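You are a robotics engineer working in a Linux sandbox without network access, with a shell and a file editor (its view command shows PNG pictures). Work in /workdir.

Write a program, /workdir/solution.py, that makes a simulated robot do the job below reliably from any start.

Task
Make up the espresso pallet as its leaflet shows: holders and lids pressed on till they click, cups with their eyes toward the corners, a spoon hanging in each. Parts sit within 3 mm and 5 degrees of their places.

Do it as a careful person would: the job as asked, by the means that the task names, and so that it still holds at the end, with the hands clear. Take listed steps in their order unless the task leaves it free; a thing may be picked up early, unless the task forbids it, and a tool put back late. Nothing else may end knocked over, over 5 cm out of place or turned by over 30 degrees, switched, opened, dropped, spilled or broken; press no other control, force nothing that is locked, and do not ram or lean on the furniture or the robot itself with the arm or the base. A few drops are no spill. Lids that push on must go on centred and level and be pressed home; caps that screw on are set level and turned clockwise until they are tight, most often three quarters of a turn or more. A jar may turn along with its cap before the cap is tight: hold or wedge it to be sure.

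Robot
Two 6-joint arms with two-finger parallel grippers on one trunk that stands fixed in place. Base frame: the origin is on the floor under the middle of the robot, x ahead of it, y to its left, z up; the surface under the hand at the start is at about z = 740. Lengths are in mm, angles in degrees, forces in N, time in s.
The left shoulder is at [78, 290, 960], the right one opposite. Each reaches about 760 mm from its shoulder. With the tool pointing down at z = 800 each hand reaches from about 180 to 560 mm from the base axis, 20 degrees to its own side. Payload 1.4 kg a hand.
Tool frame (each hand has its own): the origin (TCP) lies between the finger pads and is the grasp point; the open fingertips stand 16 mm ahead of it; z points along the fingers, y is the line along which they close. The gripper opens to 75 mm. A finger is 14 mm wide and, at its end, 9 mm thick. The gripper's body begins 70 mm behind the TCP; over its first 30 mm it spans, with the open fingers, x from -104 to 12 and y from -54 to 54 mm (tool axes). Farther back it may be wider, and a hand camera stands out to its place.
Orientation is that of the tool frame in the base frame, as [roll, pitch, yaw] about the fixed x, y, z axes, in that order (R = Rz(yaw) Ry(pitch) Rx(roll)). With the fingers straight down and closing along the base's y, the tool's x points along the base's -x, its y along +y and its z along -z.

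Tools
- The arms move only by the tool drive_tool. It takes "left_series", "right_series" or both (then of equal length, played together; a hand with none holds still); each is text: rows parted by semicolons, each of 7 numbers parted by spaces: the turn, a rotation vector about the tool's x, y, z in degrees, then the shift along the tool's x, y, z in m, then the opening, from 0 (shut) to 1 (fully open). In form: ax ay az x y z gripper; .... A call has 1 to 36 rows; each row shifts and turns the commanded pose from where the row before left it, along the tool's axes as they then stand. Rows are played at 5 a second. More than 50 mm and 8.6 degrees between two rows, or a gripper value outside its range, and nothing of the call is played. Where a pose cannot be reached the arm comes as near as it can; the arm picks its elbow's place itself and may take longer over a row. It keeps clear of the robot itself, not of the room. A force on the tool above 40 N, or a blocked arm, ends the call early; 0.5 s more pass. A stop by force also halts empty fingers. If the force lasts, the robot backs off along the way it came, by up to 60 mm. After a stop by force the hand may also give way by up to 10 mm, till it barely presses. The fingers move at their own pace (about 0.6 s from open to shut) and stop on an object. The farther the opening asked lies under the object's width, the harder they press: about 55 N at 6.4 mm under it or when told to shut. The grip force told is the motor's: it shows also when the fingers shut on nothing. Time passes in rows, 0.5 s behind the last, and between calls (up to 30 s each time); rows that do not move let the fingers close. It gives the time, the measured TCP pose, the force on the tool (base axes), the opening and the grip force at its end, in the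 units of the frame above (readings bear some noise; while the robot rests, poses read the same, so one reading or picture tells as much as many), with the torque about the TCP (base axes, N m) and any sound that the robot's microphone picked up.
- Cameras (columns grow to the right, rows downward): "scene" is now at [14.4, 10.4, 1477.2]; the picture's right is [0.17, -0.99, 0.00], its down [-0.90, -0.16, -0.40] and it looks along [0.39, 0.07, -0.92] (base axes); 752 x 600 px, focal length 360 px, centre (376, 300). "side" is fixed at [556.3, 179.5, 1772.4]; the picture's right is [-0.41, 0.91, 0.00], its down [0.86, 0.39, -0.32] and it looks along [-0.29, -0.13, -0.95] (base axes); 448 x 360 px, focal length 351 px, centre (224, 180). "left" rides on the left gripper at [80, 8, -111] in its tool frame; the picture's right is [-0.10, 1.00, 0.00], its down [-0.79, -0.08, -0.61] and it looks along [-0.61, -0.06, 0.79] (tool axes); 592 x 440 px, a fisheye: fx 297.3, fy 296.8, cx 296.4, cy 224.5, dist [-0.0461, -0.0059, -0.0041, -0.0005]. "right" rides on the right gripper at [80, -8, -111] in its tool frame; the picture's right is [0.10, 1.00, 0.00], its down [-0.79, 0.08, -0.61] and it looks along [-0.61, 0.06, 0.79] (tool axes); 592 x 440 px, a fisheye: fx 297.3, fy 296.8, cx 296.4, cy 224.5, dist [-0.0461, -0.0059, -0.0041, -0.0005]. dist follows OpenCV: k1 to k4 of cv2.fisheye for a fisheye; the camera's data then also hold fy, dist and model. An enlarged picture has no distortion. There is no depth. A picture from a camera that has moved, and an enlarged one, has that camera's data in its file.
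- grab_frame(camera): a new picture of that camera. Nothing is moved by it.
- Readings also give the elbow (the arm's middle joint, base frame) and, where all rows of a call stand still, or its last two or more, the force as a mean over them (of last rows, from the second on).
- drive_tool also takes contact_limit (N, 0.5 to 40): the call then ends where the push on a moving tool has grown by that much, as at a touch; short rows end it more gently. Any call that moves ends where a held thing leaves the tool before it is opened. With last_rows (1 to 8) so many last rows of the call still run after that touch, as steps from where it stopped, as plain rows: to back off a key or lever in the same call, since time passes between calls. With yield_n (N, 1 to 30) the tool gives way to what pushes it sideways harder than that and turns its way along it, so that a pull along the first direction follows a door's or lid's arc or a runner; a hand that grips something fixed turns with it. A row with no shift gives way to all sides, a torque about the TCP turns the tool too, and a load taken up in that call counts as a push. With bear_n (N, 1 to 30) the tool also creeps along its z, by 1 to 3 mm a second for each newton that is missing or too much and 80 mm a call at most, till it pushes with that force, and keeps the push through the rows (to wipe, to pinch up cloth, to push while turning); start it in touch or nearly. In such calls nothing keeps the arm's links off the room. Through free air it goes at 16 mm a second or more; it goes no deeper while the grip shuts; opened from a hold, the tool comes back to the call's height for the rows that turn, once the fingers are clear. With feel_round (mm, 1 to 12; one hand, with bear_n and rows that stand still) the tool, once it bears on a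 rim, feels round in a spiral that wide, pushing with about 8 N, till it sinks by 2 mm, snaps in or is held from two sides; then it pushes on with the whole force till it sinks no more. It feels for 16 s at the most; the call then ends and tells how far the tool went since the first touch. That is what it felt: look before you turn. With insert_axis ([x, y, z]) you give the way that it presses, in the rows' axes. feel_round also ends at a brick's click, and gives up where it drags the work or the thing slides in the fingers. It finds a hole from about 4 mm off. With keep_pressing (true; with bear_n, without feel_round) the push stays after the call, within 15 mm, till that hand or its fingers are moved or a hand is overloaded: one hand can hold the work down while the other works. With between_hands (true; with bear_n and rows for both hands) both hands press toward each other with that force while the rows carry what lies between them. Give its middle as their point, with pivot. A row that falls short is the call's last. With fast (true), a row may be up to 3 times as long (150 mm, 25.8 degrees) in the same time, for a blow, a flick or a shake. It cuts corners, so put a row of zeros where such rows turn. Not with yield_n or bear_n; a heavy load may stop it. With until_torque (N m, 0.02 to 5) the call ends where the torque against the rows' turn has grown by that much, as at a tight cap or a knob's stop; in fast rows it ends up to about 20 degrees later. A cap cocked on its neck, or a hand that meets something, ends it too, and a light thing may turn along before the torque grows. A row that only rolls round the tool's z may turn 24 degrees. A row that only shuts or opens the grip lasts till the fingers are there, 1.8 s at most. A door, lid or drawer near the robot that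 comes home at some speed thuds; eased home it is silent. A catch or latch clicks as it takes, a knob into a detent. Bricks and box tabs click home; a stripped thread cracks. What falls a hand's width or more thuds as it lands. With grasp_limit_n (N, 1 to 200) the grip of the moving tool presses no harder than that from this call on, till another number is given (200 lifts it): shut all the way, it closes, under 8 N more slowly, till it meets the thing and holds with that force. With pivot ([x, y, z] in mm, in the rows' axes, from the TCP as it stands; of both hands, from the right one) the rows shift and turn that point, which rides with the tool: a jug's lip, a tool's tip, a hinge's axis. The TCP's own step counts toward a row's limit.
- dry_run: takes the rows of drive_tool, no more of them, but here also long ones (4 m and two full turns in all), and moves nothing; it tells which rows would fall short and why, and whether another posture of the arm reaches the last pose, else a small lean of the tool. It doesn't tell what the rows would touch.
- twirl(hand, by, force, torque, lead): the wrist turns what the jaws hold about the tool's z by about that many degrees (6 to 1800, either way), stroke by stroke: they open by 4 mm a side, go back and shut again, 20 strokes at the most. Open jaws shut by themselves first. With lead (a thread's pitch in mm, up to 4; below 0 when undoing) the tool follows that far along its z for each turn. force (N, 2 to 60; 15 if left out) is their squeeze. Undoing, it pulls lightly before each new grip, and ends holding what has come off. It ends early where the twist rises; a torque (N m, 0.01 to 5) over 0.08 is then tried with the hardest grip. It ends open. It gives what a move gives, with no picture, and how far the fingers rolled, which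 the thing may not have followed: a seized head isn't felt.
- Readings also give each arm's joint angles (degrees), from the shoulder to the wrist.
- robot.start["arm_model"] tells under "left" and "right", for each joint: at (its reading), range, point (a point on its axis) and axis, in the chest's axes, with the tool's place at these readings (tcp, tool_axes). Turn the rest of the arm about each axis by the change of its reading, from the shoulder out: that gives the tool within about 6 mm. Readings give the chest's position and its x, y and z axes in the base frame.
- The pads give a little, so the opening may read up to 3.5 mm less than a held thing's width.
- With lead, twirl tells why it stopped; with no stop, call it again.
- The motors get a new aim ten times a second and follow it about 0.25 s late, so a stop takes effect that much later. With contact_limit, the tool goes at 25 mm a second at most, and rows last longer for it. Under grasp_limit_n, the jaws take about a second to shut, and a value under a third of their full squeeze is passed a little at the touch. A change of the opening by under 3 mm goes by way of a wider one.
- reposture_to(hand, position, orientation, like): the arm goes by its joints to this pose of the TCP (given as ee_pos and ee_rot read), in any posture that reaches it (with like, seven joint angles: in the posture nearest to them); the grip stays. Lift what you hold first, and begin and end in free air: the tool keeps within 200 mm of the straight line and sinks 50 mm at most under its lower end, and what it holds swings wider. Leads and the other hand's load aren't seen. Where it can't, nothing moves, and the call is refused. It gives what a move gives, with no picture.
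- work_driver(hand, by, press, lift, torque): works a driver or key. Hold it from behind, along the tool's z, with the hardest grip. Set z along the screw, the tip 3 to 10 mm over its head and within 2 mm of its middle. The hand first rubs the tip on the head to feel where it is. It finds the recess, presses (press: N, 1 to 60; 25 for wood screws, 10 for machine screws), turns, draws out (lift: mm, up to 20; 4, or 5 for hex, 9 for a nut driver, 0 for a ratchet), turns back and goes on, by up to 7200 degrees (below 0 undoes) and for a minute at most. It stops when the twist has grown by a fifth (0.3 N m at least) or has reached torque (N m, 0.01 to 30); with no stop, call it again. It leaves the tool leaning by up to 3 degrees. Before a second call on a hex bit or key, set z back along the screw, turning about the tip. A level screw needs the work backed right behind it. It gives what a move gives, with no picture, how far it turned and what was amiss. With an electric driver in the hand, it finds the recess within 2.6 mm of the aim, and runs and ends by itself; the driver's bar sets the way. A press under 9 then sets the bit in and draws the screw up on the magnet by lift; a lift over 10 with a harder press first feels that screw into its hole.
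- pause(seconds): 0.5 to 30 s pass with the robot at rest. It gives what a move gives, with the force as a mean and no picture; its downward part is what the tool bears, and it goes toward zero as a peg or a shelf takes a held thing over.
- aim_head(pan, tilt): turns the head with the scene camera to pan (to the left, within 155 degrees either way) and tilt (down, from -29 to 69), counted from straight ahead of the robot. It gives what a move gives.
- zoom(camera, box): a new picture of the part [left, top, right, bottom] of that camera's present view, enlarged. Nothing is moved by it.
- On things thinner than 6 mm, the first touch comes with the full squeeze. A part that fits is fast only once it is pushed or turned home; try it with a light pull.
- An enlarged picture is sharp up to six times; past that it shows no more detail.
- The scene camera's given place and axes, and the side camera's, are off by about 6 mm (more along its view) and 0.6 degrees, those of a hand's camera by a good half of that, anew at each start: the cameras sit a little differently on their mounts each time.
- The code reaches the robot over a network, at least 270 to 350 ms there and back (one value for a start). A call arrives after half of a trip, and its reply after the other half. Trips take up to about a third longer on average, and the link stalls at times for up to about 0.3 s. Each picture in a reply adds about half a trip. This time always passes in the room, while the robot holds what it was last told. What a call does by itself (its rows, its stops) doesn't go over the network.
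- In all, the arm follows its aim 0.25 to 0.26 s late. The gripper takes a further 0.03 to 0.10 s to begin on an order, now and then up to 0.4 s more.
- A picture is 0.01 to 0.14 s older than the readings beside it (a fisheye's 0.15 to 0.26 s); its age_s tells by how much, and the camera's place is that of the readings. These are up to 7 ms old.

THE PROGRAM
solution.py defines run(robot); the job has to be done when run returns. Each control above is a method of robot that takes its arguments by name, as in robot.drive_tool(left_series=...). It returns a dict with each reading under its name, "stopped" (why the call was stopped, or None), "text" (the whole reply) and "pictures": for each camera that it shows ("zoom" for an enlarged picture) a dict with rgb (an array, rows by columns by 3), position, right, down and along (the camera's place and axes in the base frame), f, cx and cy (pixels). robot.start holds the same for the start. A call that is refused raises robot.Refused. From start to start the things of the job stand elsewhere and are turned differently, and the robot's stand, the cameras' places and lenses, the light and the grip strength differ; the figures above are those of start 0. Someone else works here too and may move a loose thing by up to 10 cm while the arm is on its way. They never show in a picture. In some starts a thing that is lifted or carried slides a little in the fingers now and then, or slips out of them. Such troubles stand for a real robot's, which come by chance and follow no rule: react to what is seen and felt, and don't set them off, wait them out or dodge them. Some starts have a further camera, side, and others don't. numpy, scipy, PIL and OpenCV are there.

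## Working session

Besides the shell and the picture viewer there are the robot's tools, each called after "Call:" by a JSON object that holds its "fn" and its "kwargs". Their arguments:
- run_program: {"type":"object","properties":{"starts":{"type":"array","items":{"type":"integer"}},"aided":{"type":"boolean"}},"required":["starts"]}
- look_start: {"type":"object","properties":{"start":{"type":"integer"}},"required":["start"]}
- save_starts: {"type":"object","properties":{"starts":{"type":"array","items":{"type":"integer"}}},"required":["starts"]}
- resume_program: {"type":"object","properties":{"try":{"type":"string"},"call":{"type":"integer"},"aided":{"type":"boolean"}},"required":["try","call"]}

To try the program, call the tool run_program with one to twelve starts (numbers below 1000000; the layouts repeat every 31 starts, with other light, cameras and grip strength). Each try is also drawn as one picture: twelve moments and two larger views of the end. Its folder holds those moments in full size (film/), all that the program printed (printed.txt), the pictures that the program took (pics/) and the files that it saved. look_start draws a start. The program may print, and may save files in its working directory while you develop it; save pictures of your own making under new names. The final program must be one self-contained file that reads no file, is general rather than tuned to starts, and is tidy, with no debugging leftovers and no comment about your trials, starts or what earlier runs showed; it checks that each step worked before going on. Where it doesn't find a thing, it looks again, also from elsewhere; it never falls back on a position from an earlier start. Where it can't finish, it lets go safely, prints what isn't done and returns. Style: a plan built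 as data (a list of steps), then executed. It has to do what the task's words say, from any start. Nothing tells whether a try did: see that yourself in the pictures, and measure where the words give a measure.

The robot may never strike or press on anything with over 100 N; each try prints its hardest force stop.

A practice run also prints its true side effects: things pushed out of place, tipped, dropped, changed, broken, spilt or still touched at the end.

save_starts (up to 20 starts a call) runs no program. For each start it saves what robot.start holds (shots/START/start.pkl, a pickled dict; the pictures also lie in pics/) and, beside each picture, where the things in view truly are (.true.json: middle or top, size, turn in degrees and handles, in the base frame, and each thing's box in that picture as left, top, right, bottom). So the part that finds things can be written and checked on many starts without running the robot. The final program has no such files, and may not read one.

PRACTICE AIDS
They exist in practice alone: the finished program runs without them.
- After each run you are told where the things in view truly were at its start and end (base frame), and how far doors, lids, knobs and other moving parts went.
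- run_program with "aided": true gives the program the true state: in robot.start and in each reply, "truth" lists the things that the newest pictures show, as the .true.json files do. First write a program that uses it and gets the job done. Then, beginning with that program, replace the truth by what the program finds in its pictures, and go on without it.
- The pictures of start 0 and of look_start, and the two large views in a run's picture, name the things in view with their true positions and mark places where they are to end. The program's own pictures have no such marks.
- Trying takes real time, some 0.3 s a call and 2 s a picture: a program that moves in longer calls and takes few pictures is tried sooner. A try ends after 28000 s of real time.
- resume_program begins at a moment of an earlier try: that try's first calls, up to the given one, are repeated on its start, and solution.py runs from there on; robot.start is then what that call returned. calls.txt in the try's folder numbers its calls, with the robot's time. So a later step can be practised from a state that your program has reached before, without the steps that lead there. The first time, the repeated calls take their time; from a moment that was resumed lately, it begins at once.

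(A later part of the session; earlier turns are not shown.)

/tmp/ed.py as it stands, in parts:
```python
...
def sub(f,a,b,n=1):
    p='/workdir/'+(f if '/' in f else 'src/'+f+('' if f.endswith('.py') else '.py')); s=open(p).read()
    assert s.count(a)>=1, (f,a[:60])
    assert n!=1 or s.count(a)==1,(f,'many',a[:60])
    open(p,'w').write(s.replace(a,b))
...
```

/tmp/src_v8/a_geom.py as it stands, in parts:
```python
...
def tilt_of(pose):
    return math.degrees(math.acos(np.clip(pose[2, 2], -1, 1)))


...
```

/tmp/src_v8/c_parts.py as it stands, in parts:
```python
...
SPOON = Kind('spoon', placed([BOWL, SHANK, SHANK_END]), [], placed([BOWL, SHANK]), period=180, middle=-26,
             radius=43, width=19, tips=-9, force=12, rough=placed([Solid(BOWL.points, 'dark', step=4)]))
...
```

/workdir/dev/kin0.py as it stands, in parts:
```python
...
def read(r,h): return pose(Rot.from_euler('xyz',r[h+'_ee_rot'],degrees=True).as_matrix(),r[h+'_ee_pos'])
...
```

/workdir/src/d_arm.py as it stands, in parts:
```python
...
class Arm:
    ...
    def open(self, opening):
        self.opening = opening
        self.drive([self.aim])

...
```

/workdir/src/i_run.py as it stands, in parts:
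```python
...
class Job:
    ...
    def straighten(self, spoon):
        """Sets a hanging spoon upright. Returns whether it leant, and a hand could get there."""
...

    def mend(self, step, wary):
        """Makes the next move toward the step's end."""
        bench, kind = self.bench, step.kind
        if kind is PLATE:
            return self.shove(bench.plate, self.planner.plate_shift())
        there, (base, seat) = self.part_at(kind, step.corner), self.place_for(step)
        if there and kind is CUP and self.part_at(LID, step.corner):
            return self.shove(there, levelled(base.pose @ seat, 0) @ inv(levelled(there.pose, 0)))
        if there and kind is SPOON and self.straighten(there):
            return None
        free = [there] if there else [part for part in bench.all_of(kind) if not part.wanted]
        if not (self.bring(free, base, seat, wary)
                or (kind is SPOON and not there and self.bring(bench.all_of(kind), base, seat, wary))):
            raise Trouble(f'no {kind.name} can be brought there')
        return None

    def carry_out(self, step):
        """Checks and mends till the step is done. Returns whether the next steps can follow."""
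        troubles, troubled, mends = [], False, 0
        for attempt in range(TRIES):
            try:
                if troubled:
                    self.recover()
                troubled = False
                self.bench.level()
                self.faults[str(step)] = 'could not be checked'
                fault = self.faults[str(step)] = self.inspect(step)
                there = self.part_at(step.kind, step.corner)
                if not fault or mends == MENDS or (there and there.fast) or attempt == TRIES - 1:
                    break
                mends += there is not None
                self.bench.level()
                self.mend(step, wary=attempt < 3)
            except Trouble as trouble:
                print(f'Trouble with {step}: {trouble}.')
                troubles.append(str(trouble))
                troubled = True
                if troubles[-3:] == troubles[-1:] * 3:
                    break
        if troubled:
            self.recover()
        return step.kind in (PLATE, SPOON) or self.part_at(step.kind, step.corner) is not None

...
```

```bash
cd /workdir; cat src/d_arm.py; cat src/f_bench.py
```

```text
# ---------------------------------------------------------------- the arms

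SIDES = {'left': 1, 'right': -1}
SHOULDER = np.array([60.0, 300.0, 960.0])
UPPER_ARM, FOREARM, BEND, WRIST = 264.0, 252.24, 13.76, 74.0
WRIST_TO_TCP = np.array([44.2, 0.0, 166.3])
JOINT_RANGES = np.array([[-148, 173], [-88, 118], [BEND + 9, 175], [-88, 88], [2, 178], [-118, 118]])
STIFFNESS = np.array([320, 320, 320, 10, 10, 10])           # of the joints, in N m to the radian
ERROR_SIZES = np.array([1.5, 1.5, 1.5, 3, 3, 3, 12, 10, 4, 0.4, 0.4, 0.4])
VIEW_NOISE = np.array([1.2, 1.2, 1.2, 0.3, 0.3, 0.3])
DOWN = np.diag([-1.0, 1.0, -1.0, 1.0])
CAMERA_AT = np.array([80.0, 0.0, -111.0])
FULL_OPENING = 75.0
TIP = 17.5                          # how far the fingers reach beyond the TCP
FINGER = [(16, -4.5, 6.5, 2.6), (2, -16.2, 7.3, 4.4), (-15, -27.2, 8.7, 6.8),
          (-40, -44, 9.5, 16.6), (-72, -80, 11, 24)]            # z, least x, most x, thickness
PALM = Solid(box((-104, 12), (-58, 58), (-105, -68)))


def finger_pieces(side):
    rings = [box((x0, x1), (-0.4 * side, (t - 0.4) * side), (z,)) for z, x0, x1, t in FINGER]
    return [Solid(np.r_[a, b], 'dark' if a[0, 2] > -20 else None, 'finger', 1.5)
            for a, b in zip(rings, rings[1:])]


FINGERS = {side: finger_pieces(side) for side in (1, -1)}
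FINGER_SKIN = np.vstack([
    box(np.linspace(-7 if z > 4 else 1.05 * z - 31, 7 + (16 - z) / 18, 3 if z > 4 else 8),
        (0, np.interp(-z, [-16, 15, 72], [8, 9, 22])), (z,))
    for z in (*np.arange(TIP, 0, -3.0), *np.arange(-5, -72, -9.0))])
HAND_SKIN = np.vstack([
    box(np.linspace(-104, 12, 9), np.linspace(-56, 56, 9), (-70, -100)),
    lathe([(45, z) for z in range(-120, -260, -25)], -44, 0, 14),
    CAMERA_AT + box((-20, 0, 20), (-26, -9, 9, 26), (-25, -5, 15)),
    box((25, 45), (-15, 15), (-115, -140))])


def hand_model(opening):
    return [(solid, shift(y=side * opening / 2)) for side in FINGERS for solid in FINGERS[side]] \
        + placed([PALM])


def hand_skin(opening):
    """Points all over the hand, in the tool's frame."""
    finger = FINGER_SKIN + [0, opening / 2, 0]
    return np.vstack([finger, finger * [1, -1, 1], HAND_SKIN])


def hand_pose(point, heading=0.0, pitch=0.0):
    """Fingers down, the camera looking toward `heading`; `pitch` points the fingers ahead."""
    return standing(*point, heading) @ turn(1, -pitch) @ DOWN


def heading_of(tool):
    return bearing(tool[:3, 1]) - 90


def forward(side, q):
    return (standing(*SHOULDER * [1, side, 1], -side * q[0]) @ shift(x=20) @ turn(1, q[1])
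            @ shift(z=UPPER_ARM) @ turn(1, q[2] - BEND) @ shift(z=FOREARM) @ turn(1, q[3] + BEND)
            @ shift(z=WRIST) @ turn(0, side * (90 - q[4])) @ turn(2, -side * q[5])
            @ shift(*WRIST_TO_TCP))


def inverse(side, pose):
    """The joint angles for a pose of the tool; the elbow is straight where it is too far."""
    x, y, z = pose[:3, 3] - pose[:3, :3] @ WRIST_TO_TCP - SHOULDER * [1, side, 1]
    swing = math.atan2(y, x)
    ahead = math.cos(swing) * pose[0, :3] + math.sin(swing) * pose[1, :3]
    aside = math.cos(swing) * pose[1, :3] - math.sin(swing) * pose[0, :3]
    dip = math.atan2(ahead[2], pose[2, 2]) % (2 * math.pi)
    out, up = math.hypot(x, y) - 20 - WRIST * math.sin(dip), z - WRIST * math.cos(dip)
    cosine = (out ** 2 + up ** 2 - UPPER_ARM ** 2 - FOREARM ** 2) / (2 * UPPER_ARM * FOREARM)
    elbow = math.acos(max(-1, min(1, cosine)))
    shoulder = math.atan2(out, up) - math.atan2(FOREARM * math.sin(elbow),
                                                UPPER_ARM + FOREARM * math.cos(elbow))
    return np.degrees([-side * swing, shoulder, elbow, dip - shoulder - elbow,
                       side * math.asin(max(-1, min(1, aside[2]))),
                       -side * math.atan2(aside[0], aside[1])]) + [0, 0, BEND, -BEND, 90, 0]


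def joint_room(q):
    return np.minimum(q - JOINT_RANGES[:, 0], JOINT_RANGES[:, 1] - q).min()


def body_room(side, pose):
    """How far the hand and wrist keep from the board and from the arm's own foot."""
    balls = apply(pose, [(0, 0, 0), (-44, 0, -85), (-44, 0, -154)])
    board = np.hypot(*np.maximum(balls[:, [0, 2]] - BOARD_EDGE, 0).T) - [20, 90, 115]
    foot = balls - SHOULDER * [1, side, 1]
    foot[:, 2] = np.maximum(foot[:, 2], 0)
    return min(board.min(), (norm(foot, axis=1) - [50, 140, 170]).min())


class Arm:
    """One arm. Poses are true ones: the readings are put right by what calibration found."""

    def __init__(self, robot, name):
        self.robot, self.name, self.side = robot, name, SIDES[name]
        self.shoulder = SHOULDER * [1, self.side, 1]
        self.errors = np.zeros(12)          # joint offsets, shift of the base, turn of the camera
        self.heard = ''
        self.take(robot.start)
        self.aim = self.read
        self.trail = SAME                   # from the reading to the aim, in free air
        self.opening = self.width
        self.lens = Picture(robot.start['pictures'][name])
        self.given_mount = inv(self.read) @ self.lens.pose
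        self.mount_shift = np.zeros(3)
        self.views = []                     # pairs of a reading and the camera's true pose
        self.load = None

    def take(self, reply):
        roll, pitch, yaw = reply[self.name + '_ee_rot']
        self.read = standing(*reply[self.name + '_ee_pos'], yaw) @ turn(1, pitch) @ turn(0, roll)
        self.width = reply[self.name + '_grip_width']
        self.push = reply[self.name + '_ft_force'][2]
        self.elbow = np.array(reply[self.name + '_elbow'])
        self.listen(reply)

    def listen(self, reply):
        self.heard += ' '.join(re.findall(r'heard: .*', reply.get('text', '')))

    def corrected(self, read, errors):
        nominal = inverse(self.side, read)
        return (shift(*errors[6:9]) @ forward(self.side, nominal + errors[:6])
                @ inv(forward(self.side, nominal)) @ read)

    def mount(self, errors):
        """The camera in the tool's frame; it is turned about the fingertips, which it sees."""
        return (shift(z=8) @ from_twist([0, 0, 0, *errors[9:]]) @ shift(z=-8)
                @ shift(*self.mount_shift) @ self.given_mount)

    @property
    def pose(self):
        return self.corrected(self.read, self.errors)

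    @property
    def heading(self):
        return heading_of(self.pose)

    def joints(self, pose):
        return inverse(self.side, shift(*-self.errors[6:9]) @ pose) - self.errors[:6]

    def as_read(self, pose):
        guess = forward(self.side, self.joints(pose))
        return guess @ inv(self.corrected(guess, self.errors)) @ pose

    def pose_of(self, q):
        return shift(*self.errors[6:9]) @ forward(self.side, q + self.errors[:6])

    def room(self, pose):
        """Degrees left to the nearest end of a joint; below 0 the pose is out of reach."""
        q = self.joints(pose)
        return min(joint_room(q), q[2] + self.errors[2] - JOINT_RANGES[2, 0])

    def body_room(self, pose):
        return body_room(self.side, forward(self.side, self.joints(pose)))

    def nearest(self, pose):
        """Joint angles well within their ranges that come near the pose."""
        return np.clip(self.joints(pose), JOINT_RANGES[:, 0] + 4, JOINT_RANGES[:, 1] - 4)

    def swing(self, start, end):
        """Poses on the way that the joints take from one pose to another."""
        a, b = self.nearest(start), self.nearest(end)
        return [self.pose_of(q) for q in np.linspace(a, b, 2 + int(abs(b - a).max() / 4))]

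    def reaches(self, pose):
        """Asks the robot whether its own body is in the way of that pose."""
        ahead = hand_pose((400, 200 * self.side, 950))
        aims = [self.as_read(p) for p in self.swing(self.pose, ahead)[::6] + [ahead]
                + self.swing(ahead, pose)[::6] + [pose]]
        rows = self.series(aims, 1000, 180)
        text = self.robot.dry_run(**{self.name + '_series': ';'.join(rows)})['text']
        return not re.search(rf'short: row [\d, ]*\b{len(rows)} ', text)

    def series(self, aims, mm, degrees):
        """The rows that lead through the aims."""
        rows, last = [], self.aim
        for aim in aims:
            whole, start = to_twist(inv(last) @ aim), last
            count = max(1, math.ceil(max(norm(whole[:3]) / mm, norm(whole[3:]) / degrees)))
            for i in range(1, count + 1):
                then = between(start, aim, i / count)
                step, last = to_twist(inv(last) @ then), then
                numbers = [*step[3:], *step[:3] / 1000, min(1, self.opening / FULL_OPENING)]
                rows.append(' '.join(f'{number:.6f}' for number in numbers))
        return rows

    def drive(self, aims, mm=45.0, degrees=8.0, **options):
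        """Plays a motion. Returns why it ended early, or None."""
        rows, start = self.series(aims, mm, degrees), self.aim
        self.aim = aims[-1]
        for i in range(0, len(rows), 36):
            try:
                reply = self.robot.drive_tool(**{self.name + '_series': ';'.join(rows[i:i + 36])}, **options)
            except self.robot.Refused as refusal:
                self.aim = self.read
                raise Trouble(f'a motion was refused: {refusal}') from refusal
            self.take(reply)
            reason = reply['stopped'] or ('out of reach' in reply['text'] and 'out of reach')
            if reason and "row's line" in reason:
                line = (self.aim - start)[:3, 3]
                self.aim = between(start, self.aim, (self.read - start)[:3, 3] @ line / (line @ line))
            elif reason:
                self.aim = self.read
            if reason:
                return reason
        return None

    def go(self, aims, mm=45.0, degrees=8.0):
        """Goes through free air, comes to rest, and notes how far the soft joints trail."""
        near = norm(to_twist(inv(self.aim) @ aims[-1])) < 45
        reason = self.drive(aims + aims[-1:], mm, degrees)
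        if reason:
            raise Trouble(f'the {self.name} arm was stopped: {reason}')
        self.trail = between(self.trail, inv(self.read) @ self.aim, 0.5 if near else 1)

    def follow(self, poses):
        self.go([self.as_read(pose) for pose in poses])
        if norm(to_twist(self.trail)) > 8:
            self.aim, self.trail = self.read, SAME
        self.settle(poses[-1], 5, tries=1)

    def aim_for(self, pose):
        return self.as_read(pose) @ self.trail

    @property
    def lag(self):
        """How much farther from its aim the hand is than in free air."""
        return norm((self.aim - self.read @ self.trail)[:3, 3])

    def bear(self, pose, force):
        """Holds the pose and presses the load straight down: each joint aims past it by what it will give."""
        aim = self.aim_for(pose)
        q = inverse(self.side, aim)
        heights = np.array([(forward(self.side, q + d) @ self.load.offset)[2, 3] for d in np.eye(7, 6, -1)])
        torques = force * (heights[0] - heights[1:]) / 1000 / math.radians(1)
        given = forward(self.side, q + np.degrees(torques / STIFFNESS))
        self.drive([given @ inv(forward(self.side, q)) @ aim] * 2, 8, 2)

    def step_to(self, pose):
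        self.go([self.aim_for(pose)], 11, 4)

    def relax(self):
        """Stops pushing on what the hand touches."""
        self.drive([self.aim_for(self.pose)], 6, 2)

    def lift(self, height):
        self.step_to(raised(self.pose, height))

    def settle(self, pose, within, tries=2):
        """Goes to a pose near by, unless it is there."""
        for _ in range(tries):
            miss = to_twist(inv(self.pose) @ pose)
            if max(norm(miss[:3]), norm(miss[3:])) > within:
                self.step_to(pose)

    def wait(self):
        self.take(self.robot.pause(seconds=0.5))

    def grip(self, force, opening=0.0):
        self.opening = opening
        self.drive([self.aim], grasp_limit_n=force)

    def open(self, opening):
        self.opening = opening
        self.drive([self.aim])

    def hiders(self):
        """The hand, as it stands in the camera's way."""
        return moved(hand_model(self.width), self.pose)

    def limbs(self):
        """The whole arm, roughly, as it stands in the head's way."""
        joints = [self.shoulder, self.elbow, *apply(self.pose, [-WRIST_TO_TCP, (0, 0, -50)])]
        cube = box(*[(-75, 75)] * 3)
        return placed([Solid(np.r_[a + cube, b + cube]) for a, b in zip(joints, joints[1:])])

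    def holds(self):
        """Whether the fingers are as far apart as on what they should hold."""
        return self.load is not None and -6 < self.width - self.load.kind.width < 4

    def find_fingers(self, picture):
        """Learns where the camera sits, from the open fingers in its picture."""
        picture.pose = self.mount(self.errors)
        fit = picture.fit(hand_model(self.width), np.eye(4), (4, 4, 4, 0.01, 0.01, 0.01), reach=6)
        picture.pose = self.pose @ inv(fit.pose) @ picture.pose
        return self.mount_shift - fit.pose[:3, 3], fit.score

    def calibrate(self, camera):
        """Takes in one more true pose of the camera, and finds the errors that suit them all."""
        self.views.append((self.read, camera))

        def misses(errors):
            mount = self.mount(errors)
            return np.concatenate([errors / ERROR_SIZES] + [
                to_twist(inv(self.corrected(read, errors)) @ seen @ inv(mount)) / VIEW_NOISE
                for read, seen in self.views])

        self.errors = least_squares(misses, self.errors, loss='soft_l1', f_scale=2, max_nfev=15).x

    def would_see(self, tool, point):
        """Whether the point would lie well within the camera's view from that pose of the tool."""
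        self.lens.pose = tool @ self.given_mount
        return self.lens.shows(self.lens.project(point), 80)

    def look(self, points=None, size=0.0):
        """A picture of the hand's camera: all of it, or enlarged round the points."""
        self.lens.pose = self.pose @ self.mount(self.errors)
        frame = None if points is None else frame_round(self.lens, points, size)
        if frame and frame[2] - frame[0] < 400:
            reply, name = self.robot.zoom(camera=self.name, box=frame), 'zoom'
        else:
            reply, name = self.robot.grab_frame(camera=self.name), self.name
        self.listen(reply)
        picture = Picture(reply['pictures'][name])
        self.read = picture.pose @ inv(self.given_mount)
        picture.pose = self.pose @ self.mount(self.errors)
        return picture


def frame_round(picture, points, size):
    """The square of the picture that shows the points with `size` mm to spare."""
    points = np.atleast_2d(points)
    pixels = picture.project(points)
    half = np.ptp(pixels, axis=0).max() / 2 + size * picture.scale_at(points.mean(0))
    half = np.clip(half, 50, picture.size.min() / 2)
    middle = np.clip((pixels.min(0) + pixels.max(0)) / 2, half, picture.size - half)
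    return [int(value) for value in (*(middle - half), *(middle + half))]


# ---------------------------------------------------------------- what is on the bench

def set_down(pose, height, eye=None):
    """The pose, brought to that height: along the line of sight from `eye`, or straight."""
    way = np.array([0, 0, 1.0]) if eye is None else pose[:3, 3] - eye
    return shift(*way * (height - pose[2, 3]) / way[2]) @ pose


class Bench:
    """All that is known of the things on the bench."""

    def __init__(self, robot):
        self.head = Head(robot)
        self.things = [Part(kind) for kind in (PLATE, HOLDER, CUP, LID, LEAFLET, RACK)
                       for _ in range(kind.count)]
        self.plate, rack = self.things[0], self.things[-1]
        self.things += [Part(SPOON, slot, rack) for slot in RACK_SLOTS]
        self.board = BOARD
        self.table = None           # planes round the space that is known to be over the table

    @property
    def parts(self):
        """The things whose places are known."""
        return [part for part in self.things if not part.root.lost]

    @property
    def loose(self):
        return [part for part in self.parts if part.base is None and part.kind is not LEAFLET]

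    def all_of(self, kind):
        return [part for part in self.parts if part.kind is kind]

    def obstacles(self, *but):
        return self.board + bulk_of(part for part in self.things if part not in but)

    def group_of(self, part):
        """The part and all that it carries."""
        return [part] + [member for other in self.things if other.base is part
                         for member in self.group_of(other)]

    def model_of(self, part, pieces):
        """The pieces of that name (see Kind) of the part and of all that it carries in a known way."""
        return [piece for member in self.group_of(part)
                if member is part or not (member.kind is SPOON and member.handled)
                for piece in moved(getattr(member.kind, pieces), inv(part.pose) @ member.pose)]

    def level(self):
        """Stands the things on the table again: a tilt or height seen last was the arm's own."""
        for part in self.loose:
            part.pose = levelled(part.pose, part.kind.foot)

    def free_spots(self, part, step):
        """Places within the arms' reach where a lost part could stand."""
        kind = part.kind
        spots = grid(900, step) + [0, 0, kind.foot]
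        spots = spots[spots[:, 0] > BOARD_EDGE[0]]
        if kind.count == 1 and part.offset is not SAME:
            spots = spots[norm(spots[:, :2] - part.pose[:2, 3], axis=1) < 150]
        if kind is PLATE:
            return spots[norm(spots[:, :2], axis=1) < 620]
        spots = spots[norm(spots[:, :2] - self.plate.pose[:2, 3], axis=1) < 560]
        return spots[gaps(spots + [0, 0, 5], bulk_of(self.parts)) > 12]

    def search(self, viewer, hiders=(), least=0.62):
        """Looks for all that is lost, with the head's camera or a hand's; `least` is the score it takes."""
        for kind in (PLATE, HOLDER, CUP, LID, LEAFLET, RACK):
            wanted = [part for part in self.things if part.kind is kind and part.lost]
            if wanted and (kind is PLATE or not self.plate.lost):
                self.search_for(wanted, viewer, list(hiders), least)

    def search_for(self, wanted, viewer, hiders, least):
        """Looks for lost parts of one kind, and takes in what bears a close look."""
        kind = wanted[0].kind
        step, half = max(3.5, kind.radius / 24), min(kind.period / 2, 90)
        spots = self.free_spots(wanted[0], step)
        picture = viewer.look(spots[::50]) if kind in (PLATE, RACK) else viewer.look()
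        yaws = [0] if kind.marks else yaw_of(wanted[0].pose) + np.arange(-half, half, 6.0)
        for guess in candidates(picture, self.model_of(wanted[0], 'rough'), yaws, spots, step):
            if not wanted or (kind is LEAFLET and not self.faces_plate(guess)):
                continue
            close = viewer.look(apply(guess, [0, 0, kind.middle]), kind.radius + 15)
            fit = fit_standing(close, kind, self.model_of(wanted[0], 'body'), guess, 2.5 * step,
                               self.board + bulk_of(self.parts) + hiders)
            if fit.score > least and fit.matched > 35 and apart(fit.pose, guess) < 6 * step:
                eye = close.pose[:3, 3]
                if kind is PLATE and viewer is self.head and self.table is None:
                    self.head.error = raised(self.head.error, kind.foot - fit.pose[2, 3])
                    eye = None
                pose = set_down(fit.pose, kind.foot, eye)
                if kind.count == 1 or self.room_for(kind, pose, self.parts) > -8:
                    wanted.pop().rest(pose, None)

    @staticmethod
    def room_for(kind, pose, others):
        """How far a part at that pose would keep from the others."""
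        return gaps(apply(pose, kind.skin), bulk_of(others)).min()

    def faces_plate(self, leaflet):
        x, y, _ = apply(inv(leaflet), self.plate.pose[:3, 3])
        inside = gaps(np.array([part.middle for part in self.parts]), moved(LEAFLET.bulk, leaflet)) < 0
        return x < -100 and abs(y) < 250 and not inside.any()

    def learn_table(self):
        """The table is taken to go as far as the things stand."""
        feet = [part.pose[:3, 3] for part in self.loose] + list(apply(self.plate.pose, PLATE.skin))
        self.table = ConvexHull(np.vstack([box((x,), (y,), (0, 1000)) for x, y, _ in feet])).equations

    def call_roll(self, viewer, hiders):
        """Marks as lost what should be in view but is not there. Returns whether all was there."""
        picture, before = viewer.look(), len(self.parts)
        for part in self.loose:
            model, hiding = self.model_of(part, 'body'), hiders + self.obstacles(*self.group_of(part))
            whole = len(picture.outline(model, part.pose)[0])
            if (not picture.shows(picture.project(part.middle), 40)
                    or norm(part.middle - picture.pose[:3, 3]) > (1000 if viewer is self.head else 420)
                    or len(picture.outline(model, part.pose, hiding)[0]) < max(30, 0.6 * whole)):
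                continue
            part.lost = not (self.shows(picture, part, model, hiding) or self.shows(
                viewer.look(part.middle, part.kind.radius + 30), part, model, hiding))
        return len(self.parts) == before

    @staticmethod
    def shows(picture, part, model, hiders):
        fit = locate(picture, model, part.pose, shift(*part.middle), 16, (5, 5, 5, 1, 1, 1), hiders)
        return fit.confirms(part.pose)
```

```bash
cd /workdir; cat dev/hooks.py; cat dev/x3.py; cat dev/t_mock.py; cat dev/t_plan.py; cat dev/sm.sh
```

```text
# ---- development hooks
import pickle,time,os,traceback,builtins
np.set_printoptions(precision=1,suppress=True,linewidth=250)
TMAX=3000; LOGF=open('log.txt','w'); CALL=[0]; LAST={}; TRUTH=[[]]
def log(*a): builtins.print(f"[{CALL[0]}]",*[re.sub(r'\[ +','[',re.sub(r' +',' ',str(x))) for x in a],file=LOGF,flush=True)
def print(*a): log('!!',*a); builtins.print(f'[{CALL[0]}]',*[str(x)[:170] for x in a])
class Spy:
    def __init__(s,r): s.r=r; s.start=r.start; s.Refused=r.Refused
    def __getattr__(s,n):
        f=getattr(s.r,n)
        def g(**k):
            if LAST.get('t',0)>TMAX or time.process_time()>1100: raise RuntimeError('dev limit')
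            r=f(**k); CALL[0]+=1
            if 't' in r: LAST.update(r)
            if 'truth' in r and r.get('pictures'): TRUTH[0]=r['truth']
            odd=[l[:130] for l in r['text'].split('\n') if not re.match(r'(t|left_\w+( \w+)?|right_\w+( \w+)?|chest \w+|head pan, tilt):|\w+ joints allow|stopped in',l)]
            opts={a:b for a,b in k.items() if 'series' not in a}
            h='left' if 'left_series' in k else 'right'
            if n=='drive_tool' and (odd or opts or r['stopped'] or abs(r[h+'_ft_force'][2])>6):
                log('  drive',opts or '','F',r[h+'_ft_force'],'z',r[h+'_ee_pos'][2],'w',r[h+'_grip_width'],re.sub(r'\(\w+ hand\): ','',(r['stopped'] or '')[11:160]).split('changed by as much')[0],odd or '')
            elif 'heard' in r['text']: log('  heard',n,re.findall('heard.*',r['text']))
            if n=='dry_run': log('  dry',r['text'][:90])
            return r
        return g
FITS=[]
_fit=Picture.fit
def _f(s,model,guess,*a,**k):
    f=_fit(s,model,guess,*a,**k); FITS.append(f); return f
Picture.fit=_f
def rel(a,b):
    t=to_twist(b@inv(a)); t[:3]=b[:3,3]-a[:3,3]; return t
def wrap_method(cls,name,fmt,nf=3):
    f=getattr(cls,name)
    def g(s,*a,**k):
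        n=len(FITS); pre=fmt(s,a,k,None,True); r='EXC'
        try: r=f(s,*a,**k)
        finally:
            t=fmt(s,a,k,r,pre)
            if t: log(name,t,' '.join(f'{x.score:.2f}/{x.matched}' for x in FITS[n:][-nf:]) if nf else '')
        return r
    setattr(cls,name,g)
SEEN=[]
def _snap(s,arm,name,pre,post):
    SEEN.append((CALL[0],arm.name,name,arm.pose,arm.width,arm.mount(arm.errors),pre,post.copy(),[(p.kind.name,p.pose.copy()) for p in s.bench.parts],TRUTH[0]))
def _sight(s,a,k,r,pre):
    if pre is True: return a[1].pose.copy()
    _snap(s,a[0],a[1].kind.name,pre,a[1].pose)
    return f'{a[1].kind.name} {r} {a[1].pose[:3,3]} y{yaw_of(a[1].pose):.1f} t{tilt_of(a[1].pose):.1f} d{rel(pre,a[1].pose)[[0,1,2,5]]}'
wrap_method(Eyes,'refit',_sight)
def _load(s,a,k,r,pre):
    L=a[0].load
    if pre is True: return L.pose.copy(),L.offset.copy()
    _snap(s,a[0],'load '+L.kind.name,pre[0],L.pose)
    d=rel(pre[1],L.offset)
    return f'{L.kind.name} {r or ""} w{a[0].width} t{tilt_of(L.pose):.1f} d{d}'+(' SLID' if norm(d[:3])>2.5 or norm(d[3:])>3.5 else '')
wrap_method(Eyes,'sight_load',_load,4)
wrap_method(Hands,'calibrate',lambda s,a,k,r,pre: 0 if pre is True else f'{len(a[0].views)} e {a[0].errors} m {a[0].mount_shift}',0)
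wrap_method(Arm,'settle',lambda s,a,k,r,pre: CALL[0] if pre is True else norm(rel(a[0],s.pose)[:3])>(a[1] if len(a)>1 else 1) and f'n{CALL[0]-pre} miss {rel(a[0],s.pose)}',0)
def _foot(m): return shift(z=-SPOON_TIP) if m.part.kind is SPOON else SAME
wrap_method(Hands,'lower',lambda s,a,k,r,pre: 0 if pre is True else f'{to_twist(inv(a[0].goal@_foot(a[0]))@a[0].part.pose@_foot(a[0]))}',0)
wrap_method(Hands,'seat',lambda s,a,k,r,pre: CALL[0] if pre is True else f'{a[0].part.kind.name} {r} n{CALL[0]-pre}',0)
wrap_method(Eyes,'stays',lambda s,a,k,r,pre: 0 if pre is True else f'{a[1].kind.name} {r}',1)
wrap_method(Hands,'line_up',lambda s,a,k,r,pre: CALL[0] if pre is True else f'n{CALL[0]-pre} {a[1]} {to_twist(inv(a[0].goal@_foot(a[0]))@a[0].part.pose@_foot(a[0]))}',0)
def hp(g): return f"h{wrap(heading_of(g)):.0f} p{math.degrees(-math.asin(g[2,0])):.0f}"
wrap_method(Job,'choose',lambda s,a,k,r,pre: 0 if pre is True else (f'==== {a[0].__name__[5:]} {r.arm.name} {r.part.kind.name} {r.part.pose[:2,3]} {hp(r.grasp)} -> {r.goal[:3,3]} H{wrap(heading_of(r.tools()[1])-yaw_of(r.base.pose if r.base else SAME)):.0f} base {r.base and r.base.kind.name} drop {r.drop} cost {r.cost:.1f} t{LAST.get("t")} cpu{time.process_time():.0f}' if r and r!='EXC' else '==== None'),0)
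wrap_method(Hands,'shove',lambda s,a,k,r,pre: 0 if pre is True else f'{to_twist(a[1])[5]:.1f} fast {a[0].part.fast}',0)
_bear=Arm.bear
def _b(s,pose,force):
    _bear(s,pose,force); log('bear',force,'F',LAST[s.name+'_ft_force'],'off',rel(pose,s.pose))
Arm.bear=_b
wrap_method(Eyes,'strays',lambda s,a,k,r,pre: 0 if pre is True else f'{r:.1f}' if r!='EXC' else r,1)
wrap_method(Bench,'call_roll',lambda s,a,k,r,pre: 0 if pre is True else r is not True and f'{type(a[0]).__name__} lost {[(p.kind.name,p.pose[:2,3].round()) for p in s.things if p.lost]}')
wrap_method(Bench,'search_for',lambda s,a,k,r,pre: list(a[0]) if pre is True else f'{type(a[1]).__name__} {pre[0].kind.name} {[(p.pose[:2,3].round(),round(yaw_of(p.pose))) if not p.lost else None for p in pre]}'.replace('array',''),0)
def tru(p): return [(t['centre'],t['yaw'],t['tilt']) for t in TRUTH[0] if t['name'].endswith(p.kind.name) and norm(np.array(t['centre'][:2])-p.pose[:2,3])<40]
def _insp(s,a,k,r,pre):
    if pre is True: return 0
    p=a[0]; v=apply(inv(p.pose if p.kind is CUP or not p.base else p.base.pose@EYE),min(s.arms,key=lambda x:apart(x.pose,p.pose)).lens.pose[:3,3])
    return f'>>>> {p.kind.name} {r or ""} {to_twist(inv(p.seat)@p.offset)} az{bearing(v):.0f} {"" if p.marks_seen or p.kind is not CUP else "NOMARKS"} fast {p.fast} truth {tru(p)} {[t["yaw"] for t in TRUTH[0] if "plate" in t["name"]]}'
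wrap_method(Job,'survey',_insp,1)
wrap_method(Job,'inspect',lambda s,a,k,r,pre: 0 if pre is True else r and r!='is not in place' and f'>>>> FAULT {a[0]} {r}',0)
wrap_method(Hands,'straighten',lambda s,a,k,r,pre: (CALL[0],lean_of(a[0].part,a[0].base.pose),tru(a[0].part)) if pre is True else f'>>>> ax{a[1]} n{CALL[0]-pre[0]} from {pre[1]} {pre[2]} to {lean_of(a[0].part,a[0].base.pose)} {tru(a[0].part)} cup {tru(a[0].base)}',0)
wrap_method(Eyes,'sight_spoon',lambda s,a,k,r,pre: 0 if pre is True else a[0].opening<28 and f'{r} lean {lean_of(a[1],a[1].base.pose)} tool {apply(inv(a[1].base.pose@HUNG),apply(a[0].pose,[0,0,TIP]))} w {a[0].width} {LAST.get(a[0].name+"_gripper_force")} truth {tru(a[1])} {tru(a[1].base)}',0)
def dump(): pickle.dump(SEEN,open('seen.pkl','wb'))
KINDS={k.name:k for k in (HOLDER,CUP,LID,SPOON,RACK,PLATE,LEAFLET)}
class _P(pickle.Pickler):
    def persistent_id(s,o):
        if isinstance(o,Kind): return ('kind',o.name)
        if isinstance(o,Spy): return ('robot',0)
        if isinstance(o,type) and globals().get(o.__name__) is o: return ('class',o.__name__)
def save(J):
    with open(f'ck{CALL[0]}.pkl','wb') as f:
        for x in [a.lens for a in J.arms]+[J.bench.head.lens]: x.image=x.image[:2,:2]; x.grains={}; x.blanked=False
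        _P(f).dump(J)
def load(path,robot):
    class U(pickle.Unpickler):
        def persistent_load(s,p): return KINDS[p[1]] if p[0]=='kind' else robot if p[0]=='robot' else globals()[p[1]]
    CALL[0]=int(re.findall(r'ck(\d+)',path)[0])
    return U(open(path,'rb')).load()
_carry=Job.carry_out; _plan=make_plan; _run=run; _Job=Job; _finish=Job.finish
def _c(s,step):
    save(s); log('#### checkpoint',s.index,step); r=_carry(s,step); s.index+=1; return r
Job.carry_out=_c
def make_plan(bench,planner):
    J=JOB[0]
    if not hasattr(J,'plan'): J.plan=_plan(bench,planner); J.index=0
    return J.plan[J.index:]
JOB=[]
def _fin(s):
    _finish(s); s.bench.head.look(s.bench.plate.middle+[0,0,50],130); log('END t',LAST.get('t'),'cpu',time.process_time())
Job.finish=_fin
def _init(s,robot,_i=Job.__init__):
    JOB.append(s)
    if CK: s.__dict__.update(load(CK,robot).__dict__); s.prepare=None; del s.prepare; Job.prepare=lambda s:None
    else: _i(s,robot)
Job.__init__=_init
def run(robot):
    try: _run(Spy(robot))
    except Exception: print(traceback.format_exc()[-160:]); log(traceback.format_exc()[-900:])
    dump()
CK=os.path.exists('/workdir/dev/CK') and open('/workdir/dev/CK').read().strip()
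# ---- experiment after the job: lean the spoons, and set them upright again
T0=time.time()
def tilt_cycle(J,n):
    global FLANKING
    c=n%4; sp=J.part_at(SPOON,c)
    if sp is None: return
    axis,deg=((0,6),(0,-5),(0,6),(1,5),(0,5),(1,-5),(0,-6))[n%7]
    J.bench.level(); m=J.choose(J.planner.best_straddle,sp,axis)
    log('>>>> INDUCE',axis,deg)
    m.offset=EYE@(turn(1,deg) if axis==0 else turn(0,-deg))@shift(z=HANG); J.hands.straighten(m,axis)
    for _ in range(2):
        J.bench.level(); J.survey(sp)
        if tilt_of(inv(sp.base.pose)@sp.pose)<3.3: break
        J.bench.level(); J.straighten(sp)
_fin2=Job.finish
def _fin3(s):
    log('>>>> JOB DONE',s.faults.values(),time.time()-T0,[(t['name'][-5:],t['yaw'],t['tilt']) for t in TRUTH[0]])
    if not any(s.faults.values()):
        t1=time.time(); n=0
        try:
            while time.time()-t1<9*60 and time.time()-T0<53*60 and n<12: tilt_cycle(s,n); n+=1
        except Trouble as t: print('trouble',t)
    _fin2(s)
Job.finish=_fin3
# control-flow test: an ideal robot, no pictures
exec(open('/workdir/dev/lib.py').read())
import os,random
from scipy.spatial.transform import Rotation as Ro
os.makedirs('/tmp/mock',exist_ok=True); os.chdir('/tmp/mock')
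n=int(sys.argv[1]); rnd=random.Random(int(sys.argv[2])); PT=float(sys.argv[3])
class Mock(Mosaic):
    class Refused(Exception): pass
    def __init__(s,n):
        super().__init__(n); s.T={};s.w={};s.t=0
        for h in SIDES:
            r,p,y=s.start[h+'_ee_rot']; s.T[h]=standing(*s.start[h+'_ee_pos'],y)@turn(1,p)@turn(0,r); s.w[h]=75
    def reply(s,text=''):
        d={'stopped':None,'text':text,'t':s.t}
        for h,T in s.T.items():
            d.update({h+'_ee_pos':T[:3,3].tolist(),h+'_ee_rot':Ro.from_matrix(T[:3,:3]).as_euler('xyz',True).tolist(),h+'_grip_width':s.w[h],h+'_ft_force':[0,0,0],h+'_elbow':[100,300*SIDES[h],1200]})
        return d
    def pause(s,seconds): return s.reply()
    def dry_run(s,**k): return {'text':'ok'}
    def drive_tool(s,**k):
        h='left' if 'left_series' in k else 'right'; J=JOB[0]; arm=[a for a in J.arms if a.name==h][0]; text=''
        for row in k[h+'_series'].split(';'):
            v=np.array(row.split(),float); assert norm(v[3:6])<=.05 and norm(v[:3])<=8.6; s.T[h]=s.T[h]@from_twist(np.r_[v[3:6]*1000,v[:3]]); s.t+=.2
        if v[6]>0: s.w[h]=v[6]*75
        elif arm.load is None: s.w[h]=min(J.bench.parts,key=lambda p:norm(apply(p.pose,[0,0,p.kind.tips+14])-s.T[h][:3,3])).kind.width-1
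        if arm.load and arm.load.kind in(HOLDER,LID) and 'contact_limit' in k: text='heard: snap'
        return s.reply(text)
def prepare(J):
    B=J.bench; L=pickle.load(open(f'/workdir/mosaic/{n}.pkl','rb'))
    t=[t for t in truth(n) if 'plate' in t['name']][0]['centre']; d=shift(*(np.array(t[:2])-L[0][1][:2,3]))
    for nm,p in L:
        if nm!='spoon': next(q for q in B.things if q.lost and q.kind.name==nm).rest(d@p,None)
    B.learn_table()
    for a in J.arms: J.hands.park(a)
Job.prepare=prepare
def refit(s,arm,part,picture,frame,reach,doubt,afresh,variants=None):
    part.marks_seen=True
    if afresh and part.kind is SPOON: part.offset=part.seat@shift(z=-HANG)@turn(rnd.randrange(2),rnd.gauss(0,2.5))@shift(z=HANG)
    if afresh and part.kind is CUP and part.base: part.offset=part.offset@turn(2,rnd.gauss(0,1.6))
    return True
def sight_load(s,arm,give=0):
    if rnd.random()<PT: raise Trouble('mock trouble %d'%rnd.randrange(99))
Eyes.refit=refit; Eyes.sight_load=sight_load; Eyes.stays=lambda *a:True; Eyes.strays=lambda *a:0; Arm.look=lambda *a:None; Bench.call_roll=lambda *a:True
def search(s,*a):
    for p in s.things: p.lost=False
Bench.search=search; Head.look=lambda *a:None
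exec(open('/workdir/dev/hooks.py').read()); save=lambda J:None
run(Mock(n))
exec(open('/workdir/dev/lib.py').read())
def hp(g): return f"{wrap(heading_of(g)):.0f}/{math.degrees(-math.asin(g[2,0])):.0f}"
def az(p,v): return bearing(apply(inv(p.pose if p.kind is CUP else p.base.pose),apply(v,CAMERA_AT))-[37,0,0])
for n in map(int,sys.argv[1:]):
    F=Mosaic(n); J=Job(F); B=J.bench; Pn=J.planner; L=pickle.load(open(f'/workdir/mosaic/{n}.pkl','rb'))
    t=[t for t in truth(n) if 'plate' in t['name']][0]['centre']; d=shift(*(np.array(t[:2])-L[0][1][:2,3]))
    for nm,p in L:
        if nm!='spoon': next(q for q in B.things if q.lost and q.kind.name==nm).rest(d@p,None)
    B.learn_table()
    for a in J.arms: a.read=hand_pose((260,470*a.side,1000),20*a.side); a.reaches=lambda t:True
    t0=time.process_time(); plan=make_plan(B,Pn); out=f'{n}'; last=None
    for k,st in enumerate(plan[:26]):
        kind=st.kind
        if kind is PLATE:
            mo=Pn.plate_shift()
            if mo is not None:
                m=Pn.best_shove([p for p in B.parts if p.base is B.plate],mo); out+=f' SLIDE {mo[:2,3].round()} {m and (m.arm.name,hp(m.grasp),round(m.cost))}'; B.plate.pose=mo@B.plate.pose
            continue
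        if kind is not last and k<19: out+=f' {time.process_time()-t0:.0f}s\n  {kind.name if k<18 else "check"}:'; t0=time.process_time(); last=kind
        if k>=18:
            p=J.part_at(kind,st.corner)
            if p is None: out+=' MISSING'; continue
            if kind is CUP: m=Pn.best_shove([J.part_at(LID,st.corner)],SAME); out+=f' [tw {m and round(m.cost)}'
            else:
                m=Pn.next_move([p],*J.place_for(st)); out+=f' re {m.arm.name[0]}{hp(inv(p.base.pose)@m.tools()[1])}/{m.drop}({m.cost:.0f})' if m else ' re NONE'
                for ax in (0,1):
                    m=Pn.best_straddle(p,ax); out+=f' S{m.arm.name[0]}{hp(m.grasp)}({m.cost:.0f})' if m else ' SNONE'
                out+=' az '+','.join(f'{a.name[0]}{az(p,v):.0f}/{hp(v).split("/")[1]}' for a,v in itertools.islice(Pn.lookouts(J.arms,p),2))+']'
            continue
        for _ in range(3):
            if J.part_at(kind,st.corner): J.part_at(kind,st.corner).wanted=True; out+=';'; break
            base,off=J.place_for(st); m=J.choose(Pn.next_move,[p for p in B.all_of(kind) if not p.wanted],base,off)
            if not m: out+=' NONE'; break
            a=m.arm; out+=f' {a.name[0]}{hp(m.grasp)}'+(f'/{m.drop}' if m.drop>2 else '')+(f'H{wrap(heading_of(m.tools()[1])-yaw_of(m.base.pose)):.0f}{m.base.kind.name[0]}' if kind is SPOON else '')+f'({m.cost:.0f})'
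            try:
                a.opening=a.width=opening_for(kind); T=raised(m.part.pose@m.grasp,HOVER); v=next(Pn.lookouts([a],m.part,heading_of(T)),None)
                if v is None: out+='!V'
                else: Pn.way(a,v[1]); a.read=v[1]
                Pn.way(a,T); a.read=raised(m.part.pose@m.grasp,LIFTS[kind]); m.part.rest(raised(m.part.pose,LIFTS[kind]),a); a.load=m.part; a.opening=a.width=kind.width
                T=raised(m.goal,LIFTS[kind])@m.grasp; Pn.way(a,T); a.read=T; J.hands.check_room(m)
            except Trouble as e: out+='!'+str(e)[:12]
            a.load=None; m.part.rest(m.goal,m.base)
            if m.base and next(Pn.lookouts(J.arms,m.part),None) is None: out+='!v'
    print(out,f'{time.process_time()-t0:.0f}s',flush=True)
#!/bin/bash
# summary of runs
for d in "$@"; do echo "## $d"; grep -E '====|>>>>|!!|SLID|END|seat .*False|stays .*False' /workdir/runs/$d/log.txt | sed -E 's/choose ====/==/; s/(inspect|survey) >>>>/>>/; s/ base [a-z]+//; s/ cpu[0-9]+//; s/ fast (True|False)//; s/Trouble with the//' | grep -vE '>> (holder|lid) None|== .*(holder|cup|lid) .*cost [2-5]\.' | cut -c1-175; done
```

```bash
cd /workdir; cat > /tmp/e.py <<'E'
exec(open('/workdir/dev/ed.py').read())
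sub('i_run.py','def mend(self, step, wary):','def mend(self, step, fault, wary):')
sub('i_run.py',"if there and kind is SPOON and self.straighten(there):","if there and kind is SPOON and (self.straighten(there) or ('tilted' in fault and tilt_of(there.offset) < 5)):")
sub('i_run.py',"self.mend(step, wary=attempt < 3)","self.mend(step, fault, wary=attempt < 3)")
E
cat dev/ed.py; python3 /tmp/e.py
sed -i 's/def sight_load(s,arm,give=0):/def sight_load(s,arm,give=0,lifted=True):/; s/^    if rnd.random()<PT: raise Trouble(.mock trouble %d.%rnd.randrange(99))/&\n    return True\ndef sight_spoon(s,arm,part,afresh): return refit(s,arm,part,None,None,0,0,afresh)\nEyes.sight_spoon=sight_spoon/' dev/t_mock.py; sed -n 36,52p dev/t_mock.py; cat dev/lib.py; python3 dev/build.py dev/hooks.py
export OMP_NUM_THREADS=1 OPENBLAS_NUM_THREADS=1
(timeout 300 python3 dev/t_plan.py 5 0 10 > /tmp/p1.txt 2>&1 &) ; timeout 300 python3 dev/t_plan.py 3 4 7 > /tmp/p2.txt 2>&1; sleep 5; cat /tmp/p1.txt /tmp/p2.txt
```

```text
import re
def sub(f,a,b,n=1):
    p='/workdir/'+(f if '/' in f else 'src/'+f+('' if f.endswith('.py') else '.py')); s=open(p).read()
    assert s.count(a)>=1, (f,a[:60])
    assert n!=1 or s.count(a)==1,(f,'many',a[:60])
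    open(p,'w').write(s.replace(a,b))
def cut(f,start,end,new):
    p='/workdir/'+(f if '/' in f else 'src/'+f+('' if f.endswith('.py') else '.py')); s=open(p).read()
    i=s.index(start); j=s.index(end,i+1) if end else len(s)
    open(p,'w').write(s[:i]+new+s[j:])
def refit(s,arm,part,picture,frame,reach,doubt,afresh,variants=None):
    part.marks_seen=True
    if afresh and part.kind is SPOON: part.offset=part.seat@shift(z=-HANG)@turn(rnd.randrange(2),rnd.gauss(0,2.5))@shift(z=HANG)
    if afresh and part.kind is CUP and part.base: part.offset=part.offset@turn(2,rnd.gauss(0,1.6))
    return True
def sight_load(s,arm,give=0,lifted=True):
    if rnd.random()<PT: raise Trouble('mock trouble %d'%rnd.randrange(99))
    return True
def sight_spoon(s,arm,part,afresh): return refit(s,arm,part,None,None,0,0,afresh)
Eyes.sight_spoon=sight_spoon
Eyes.refit=refit; Eyes.sight_load=sight_load; Eyes.stays=lambda *a:True; Eyes.strays=lambda *a:0; Arm.look=lambda *a:None; Bench.call_roll=lambda *a:True
def search(s,*a):
    for p in s.things: p.lost=False
Bench.search=search; Head.look=lambda *a:None
exec(open('/workdir/dev/hooks.py').read()); save=lambda J:None
run(Mock(n))
import sys,pickle,glob,json,time; sys.path.insert(0,'/workdir/dev')
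from mont import mont
for _f in sorted(glob.glob('/workdir/src/[a-z]_*.py')): exec(compile(open(_f).read(),_f,'exec'))
np.set_printoptions(precision=2,suppress=True,linewidth=170)
def draw(P,model,pose,hiders=(),up=1,im=None,col=(255,0,0),rad=14):
    if im is None: im=cv2.resize(P.image.clip(0,255).astype(np.uint8),None,fx=up,fy=up,interpolation=cv2.INTER_CUBIC)
    pts=P.outline(model,pose,hiders)[0]
    for q in P.project(apply(pose,pts)): cv2.circle(im,tuple(int(round(((v+.5)*up-.5)*16)) for v in q),rad,col,-1,cv2.LINE_AA,4)
    return im
def crop(P,im,X,size,up=1,out=440,flip=True):
    c=(P.project(np.array(X,float))+.5)*up; w=size*P.scale_at(np.array(X,float))*up/2
    M=np.array([[out/2/w,0,out/2-c[0]*out/2/w],[0,out/2/w,out/2-c[1]*out/2/w]]); im=cv2.warpAffine(im,M,(out,out),flags=cv2.INTER_LINEAR)
    return im[::-1,::-1] if flip else im
class Fake:
    def __init__(s,n): s.start=pickle.load(open(f'/workdir/shots/{n}/start.pkl','rb'))
def truth(n):
    seen={}
    for f in glob.glob(f'/workdir/shots/{n}/pics/*.true.json'):
        for t in json.load(open(f))['things']: seen[(t['name'],tuple(t['centre']))]=t
    return list(seen.values())
def loadpic(f):
    p=json.load(open(f.replace('.png','.json'))); p['rgb']=cv2.imread(f)[...,::-1].copy(); return Picture(p)
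class Mosaic:
    def __init__(s,n):
        s.start=pickle.load(open(f'/workdir/shots/{n}/start.pkl','rb')); s.S=json.load(open(f'/workdir/mosaic/{n}.json')); s.M=cv2.imread(f'/workdir/mosaic/{n}.jpg')[...,::-1].copy(); s.im=cv2.imread(f'/workdir/mosaic/{n}_scene.png')[...,::-1].copy(); s.calls=0
    def grab_frame(s,camera): s.calls+=1; return {'pictures':{'scene':dict(s.S,rgb=s.im)}}
    def zoom(s,camera,box):
        s.calls+=1; l,t,r,b=box; k=min(752/(r-l),600/(b-t)); cx=376+k*(s.S['cx']-(l+r)/2); cy=300+k*(s.S['cy']-(t+b)/2); q=k/6
        A=np.array([[q,0,cx-.5-q*(6*s.S['cx']-.5)],[0,q,cy-.5-q*(6*s.S['cy']-.5)]])
        M=s.M if q>0.7 else cv2.GaussianBlur(s.M,(0,0),0.35/q)
        return {'pictures':{'zoom':dict(s.S,f=s.S['f']*k,cx=cx,cy=cy,rgb=cv2.warpAffine(M,A,(752,600)))}}
5 2s
  holder: r45/16(4);; r-90/-0(3); l-75/-0(3); r90/-8(4); 9s
  cup: l-165/8(3); l-165/16(3); l30/31(7); l150/38(6) r150/-8(5); 19s
  lid: r-45/8(4); r-60/31(5); r30/45(7) r45/8(4); l-135/49(10) l-60/24(4); 22s
  spoon: r0/31/8H0c(26); r0/8/15H-180c(6) l0/8/15H180c(8); r0/8/15H180c(6); r0/8/15H-180c(6); 8s
  check: [tw 3 re r0/38/8(85) Sl-90/45(5) SNONE az l60/21,r-60/21] [tw 3 re l-180/8/15(8) Sl-90/16(3) Sl-180/16(2) az l45/25,l0/25] [tw 3 re r-180/8/15(8) Sr90/16(3) Sr-180/16(2) az r-45/25,r-0/25] [tw 3 re r-180/8/15(8) Sr-90/8(3) Sr-180/16(2) az r45/25,r0/25] 5s
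0 1s
  holder: r75/-0(3); SLIDE [40.  0.] ('left', '-45/8', 2); r-45/-0(3); r0/-16(6); r-15/-16(7); 6s
  cup: l150/8(2); l135/-0(3); l-165/-0(3); l-15/-0(6); 6s
  lid: l-105/-0(3); l120/8(3); l-165/8(3); l30/8(3); 9s
  spoon: r0/-0/8H180c(7); l0/31/15H-180c(9); r0/8/15H-180c(6); r0/8/15H180c(7); 8s
  check: [tw 2 re l-180/8/15(7) Sr-90/16(3) Sl-180/16(2) az l-45/25,l-0/25] [tw 2 re l-180/8/15(7) Sl-90/8(3) Sl-180/8(2) az l45/25,l0/12] [tw 2 re r-180/8/15(7) Sl90/8(3) Sr-180/16(2) az r45/25,r-0/25] [tw 2 re r-180/8/15(8) Sr90/8(3) Sr-180/8(2) az r-45/25,r0/12] 8s
3 2s
  holder: r45/-0(3);; l-15/8(3); r-75/-0(3); l0/-8(4); 10s
  cup: l-180/-0(2); l150/8(2); l-165/8(3); l-15/-0(6); 9s
  lid: l120/8(3); l60/8(3); l-105/8(3); l90/8(3); 12s
  spoon: r0/16/15H180c(6) l0/8/8H0c(9); r0/16/15H180c(6) l0/8/8H-0c(9); l0/31/15H-180c(11); r0/24/15H180c(7); 12s
  check: [tw 2 re l0/8/8(13) Sr90/16(4) Sr-180/8(3) az r-45/25,r0/24] [tw 2 re l-180/0/8(10) Sl-90/8(3) Sl-180/-0(4) az l45/25,l-0/-10] [tw 2 re l-180/8/15(7) Sl-90/8(3) Sl-180/16(2) az l45/25,l-45/25] [tw 2 re r-180/8/15(7) Sl90/8(3) Sr-180/16(2) az r45/25,r0/25] 6s
4 1s
  holder: l-75/8(3);; l-15/8(3); r-15/16(4); r45/31(5); 7s
  cup: l-165/8(2); l-165/8(3); l-150/8(3); l135/-0(4); 6s
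  lid: l165/16(4); l45/-0(4); l15/16(4); l30/24(5); 8s
  spoon: r0/38/15H180c(7) l0/8/8H-0c(9); r0/45/8H180c(8) l0/16/8H0c(14); l0/49/15H-180c(9); r0/45/8H180c(8); 9s
  check: [tw 2 re l0/8/8(14) Sl-90/16(3) Sl-180/-24(7) az l60/25,l15/-0] [tw 3 re l0/16/8(23) Sl90/16(4) SNONE az r-45/40,r-90/40] [tw 2 re l-180/8/15(7) Sl-90/8(3) Sl-180/16(2) az l45/25,l0/25] [tw 2 re l-180/8/15(7) Sl90/8(3) Sl-180/16(2) az r45/25,r-0/25] 6s
7 1s
  holder: l15/8(3);; r15/8(3); l-105/-0(4); r75/-0(3); 10s
  cup: l150/-0(2); l-150/-0(2); l-15/8(5); l-165/-0(3); 8s
  lid: l45/8(3); l-135/-0(3); l15/8(3); l-105/8(3); 11s
  spoon: r0/16/15H180c(6) l0/8/8H0c(9); l0/31/15H-180c(10); r0/16/15H180c(6) l0/8/8H-0c(9); r0/16/15H180c(6); 14s
  check: [tw 2 re l0/0/8(12) Sl90/8(3) Sr-180/16(4) az r-45/25,r0/25] [tw 2 re l-180/8/15(7) Sl-90/8(3) Sl-180/16(2) az l45/25,l-45/25] [tw 2 re l0/0/8(10) Sl-90/8(3) Sl-180/-8(4) az l45/25,l-0/-0] [tw 2 re r-180/8/15(7) Sl90/8(3) Sr-180/16(2) az r45/25,r0/25] 8s
```

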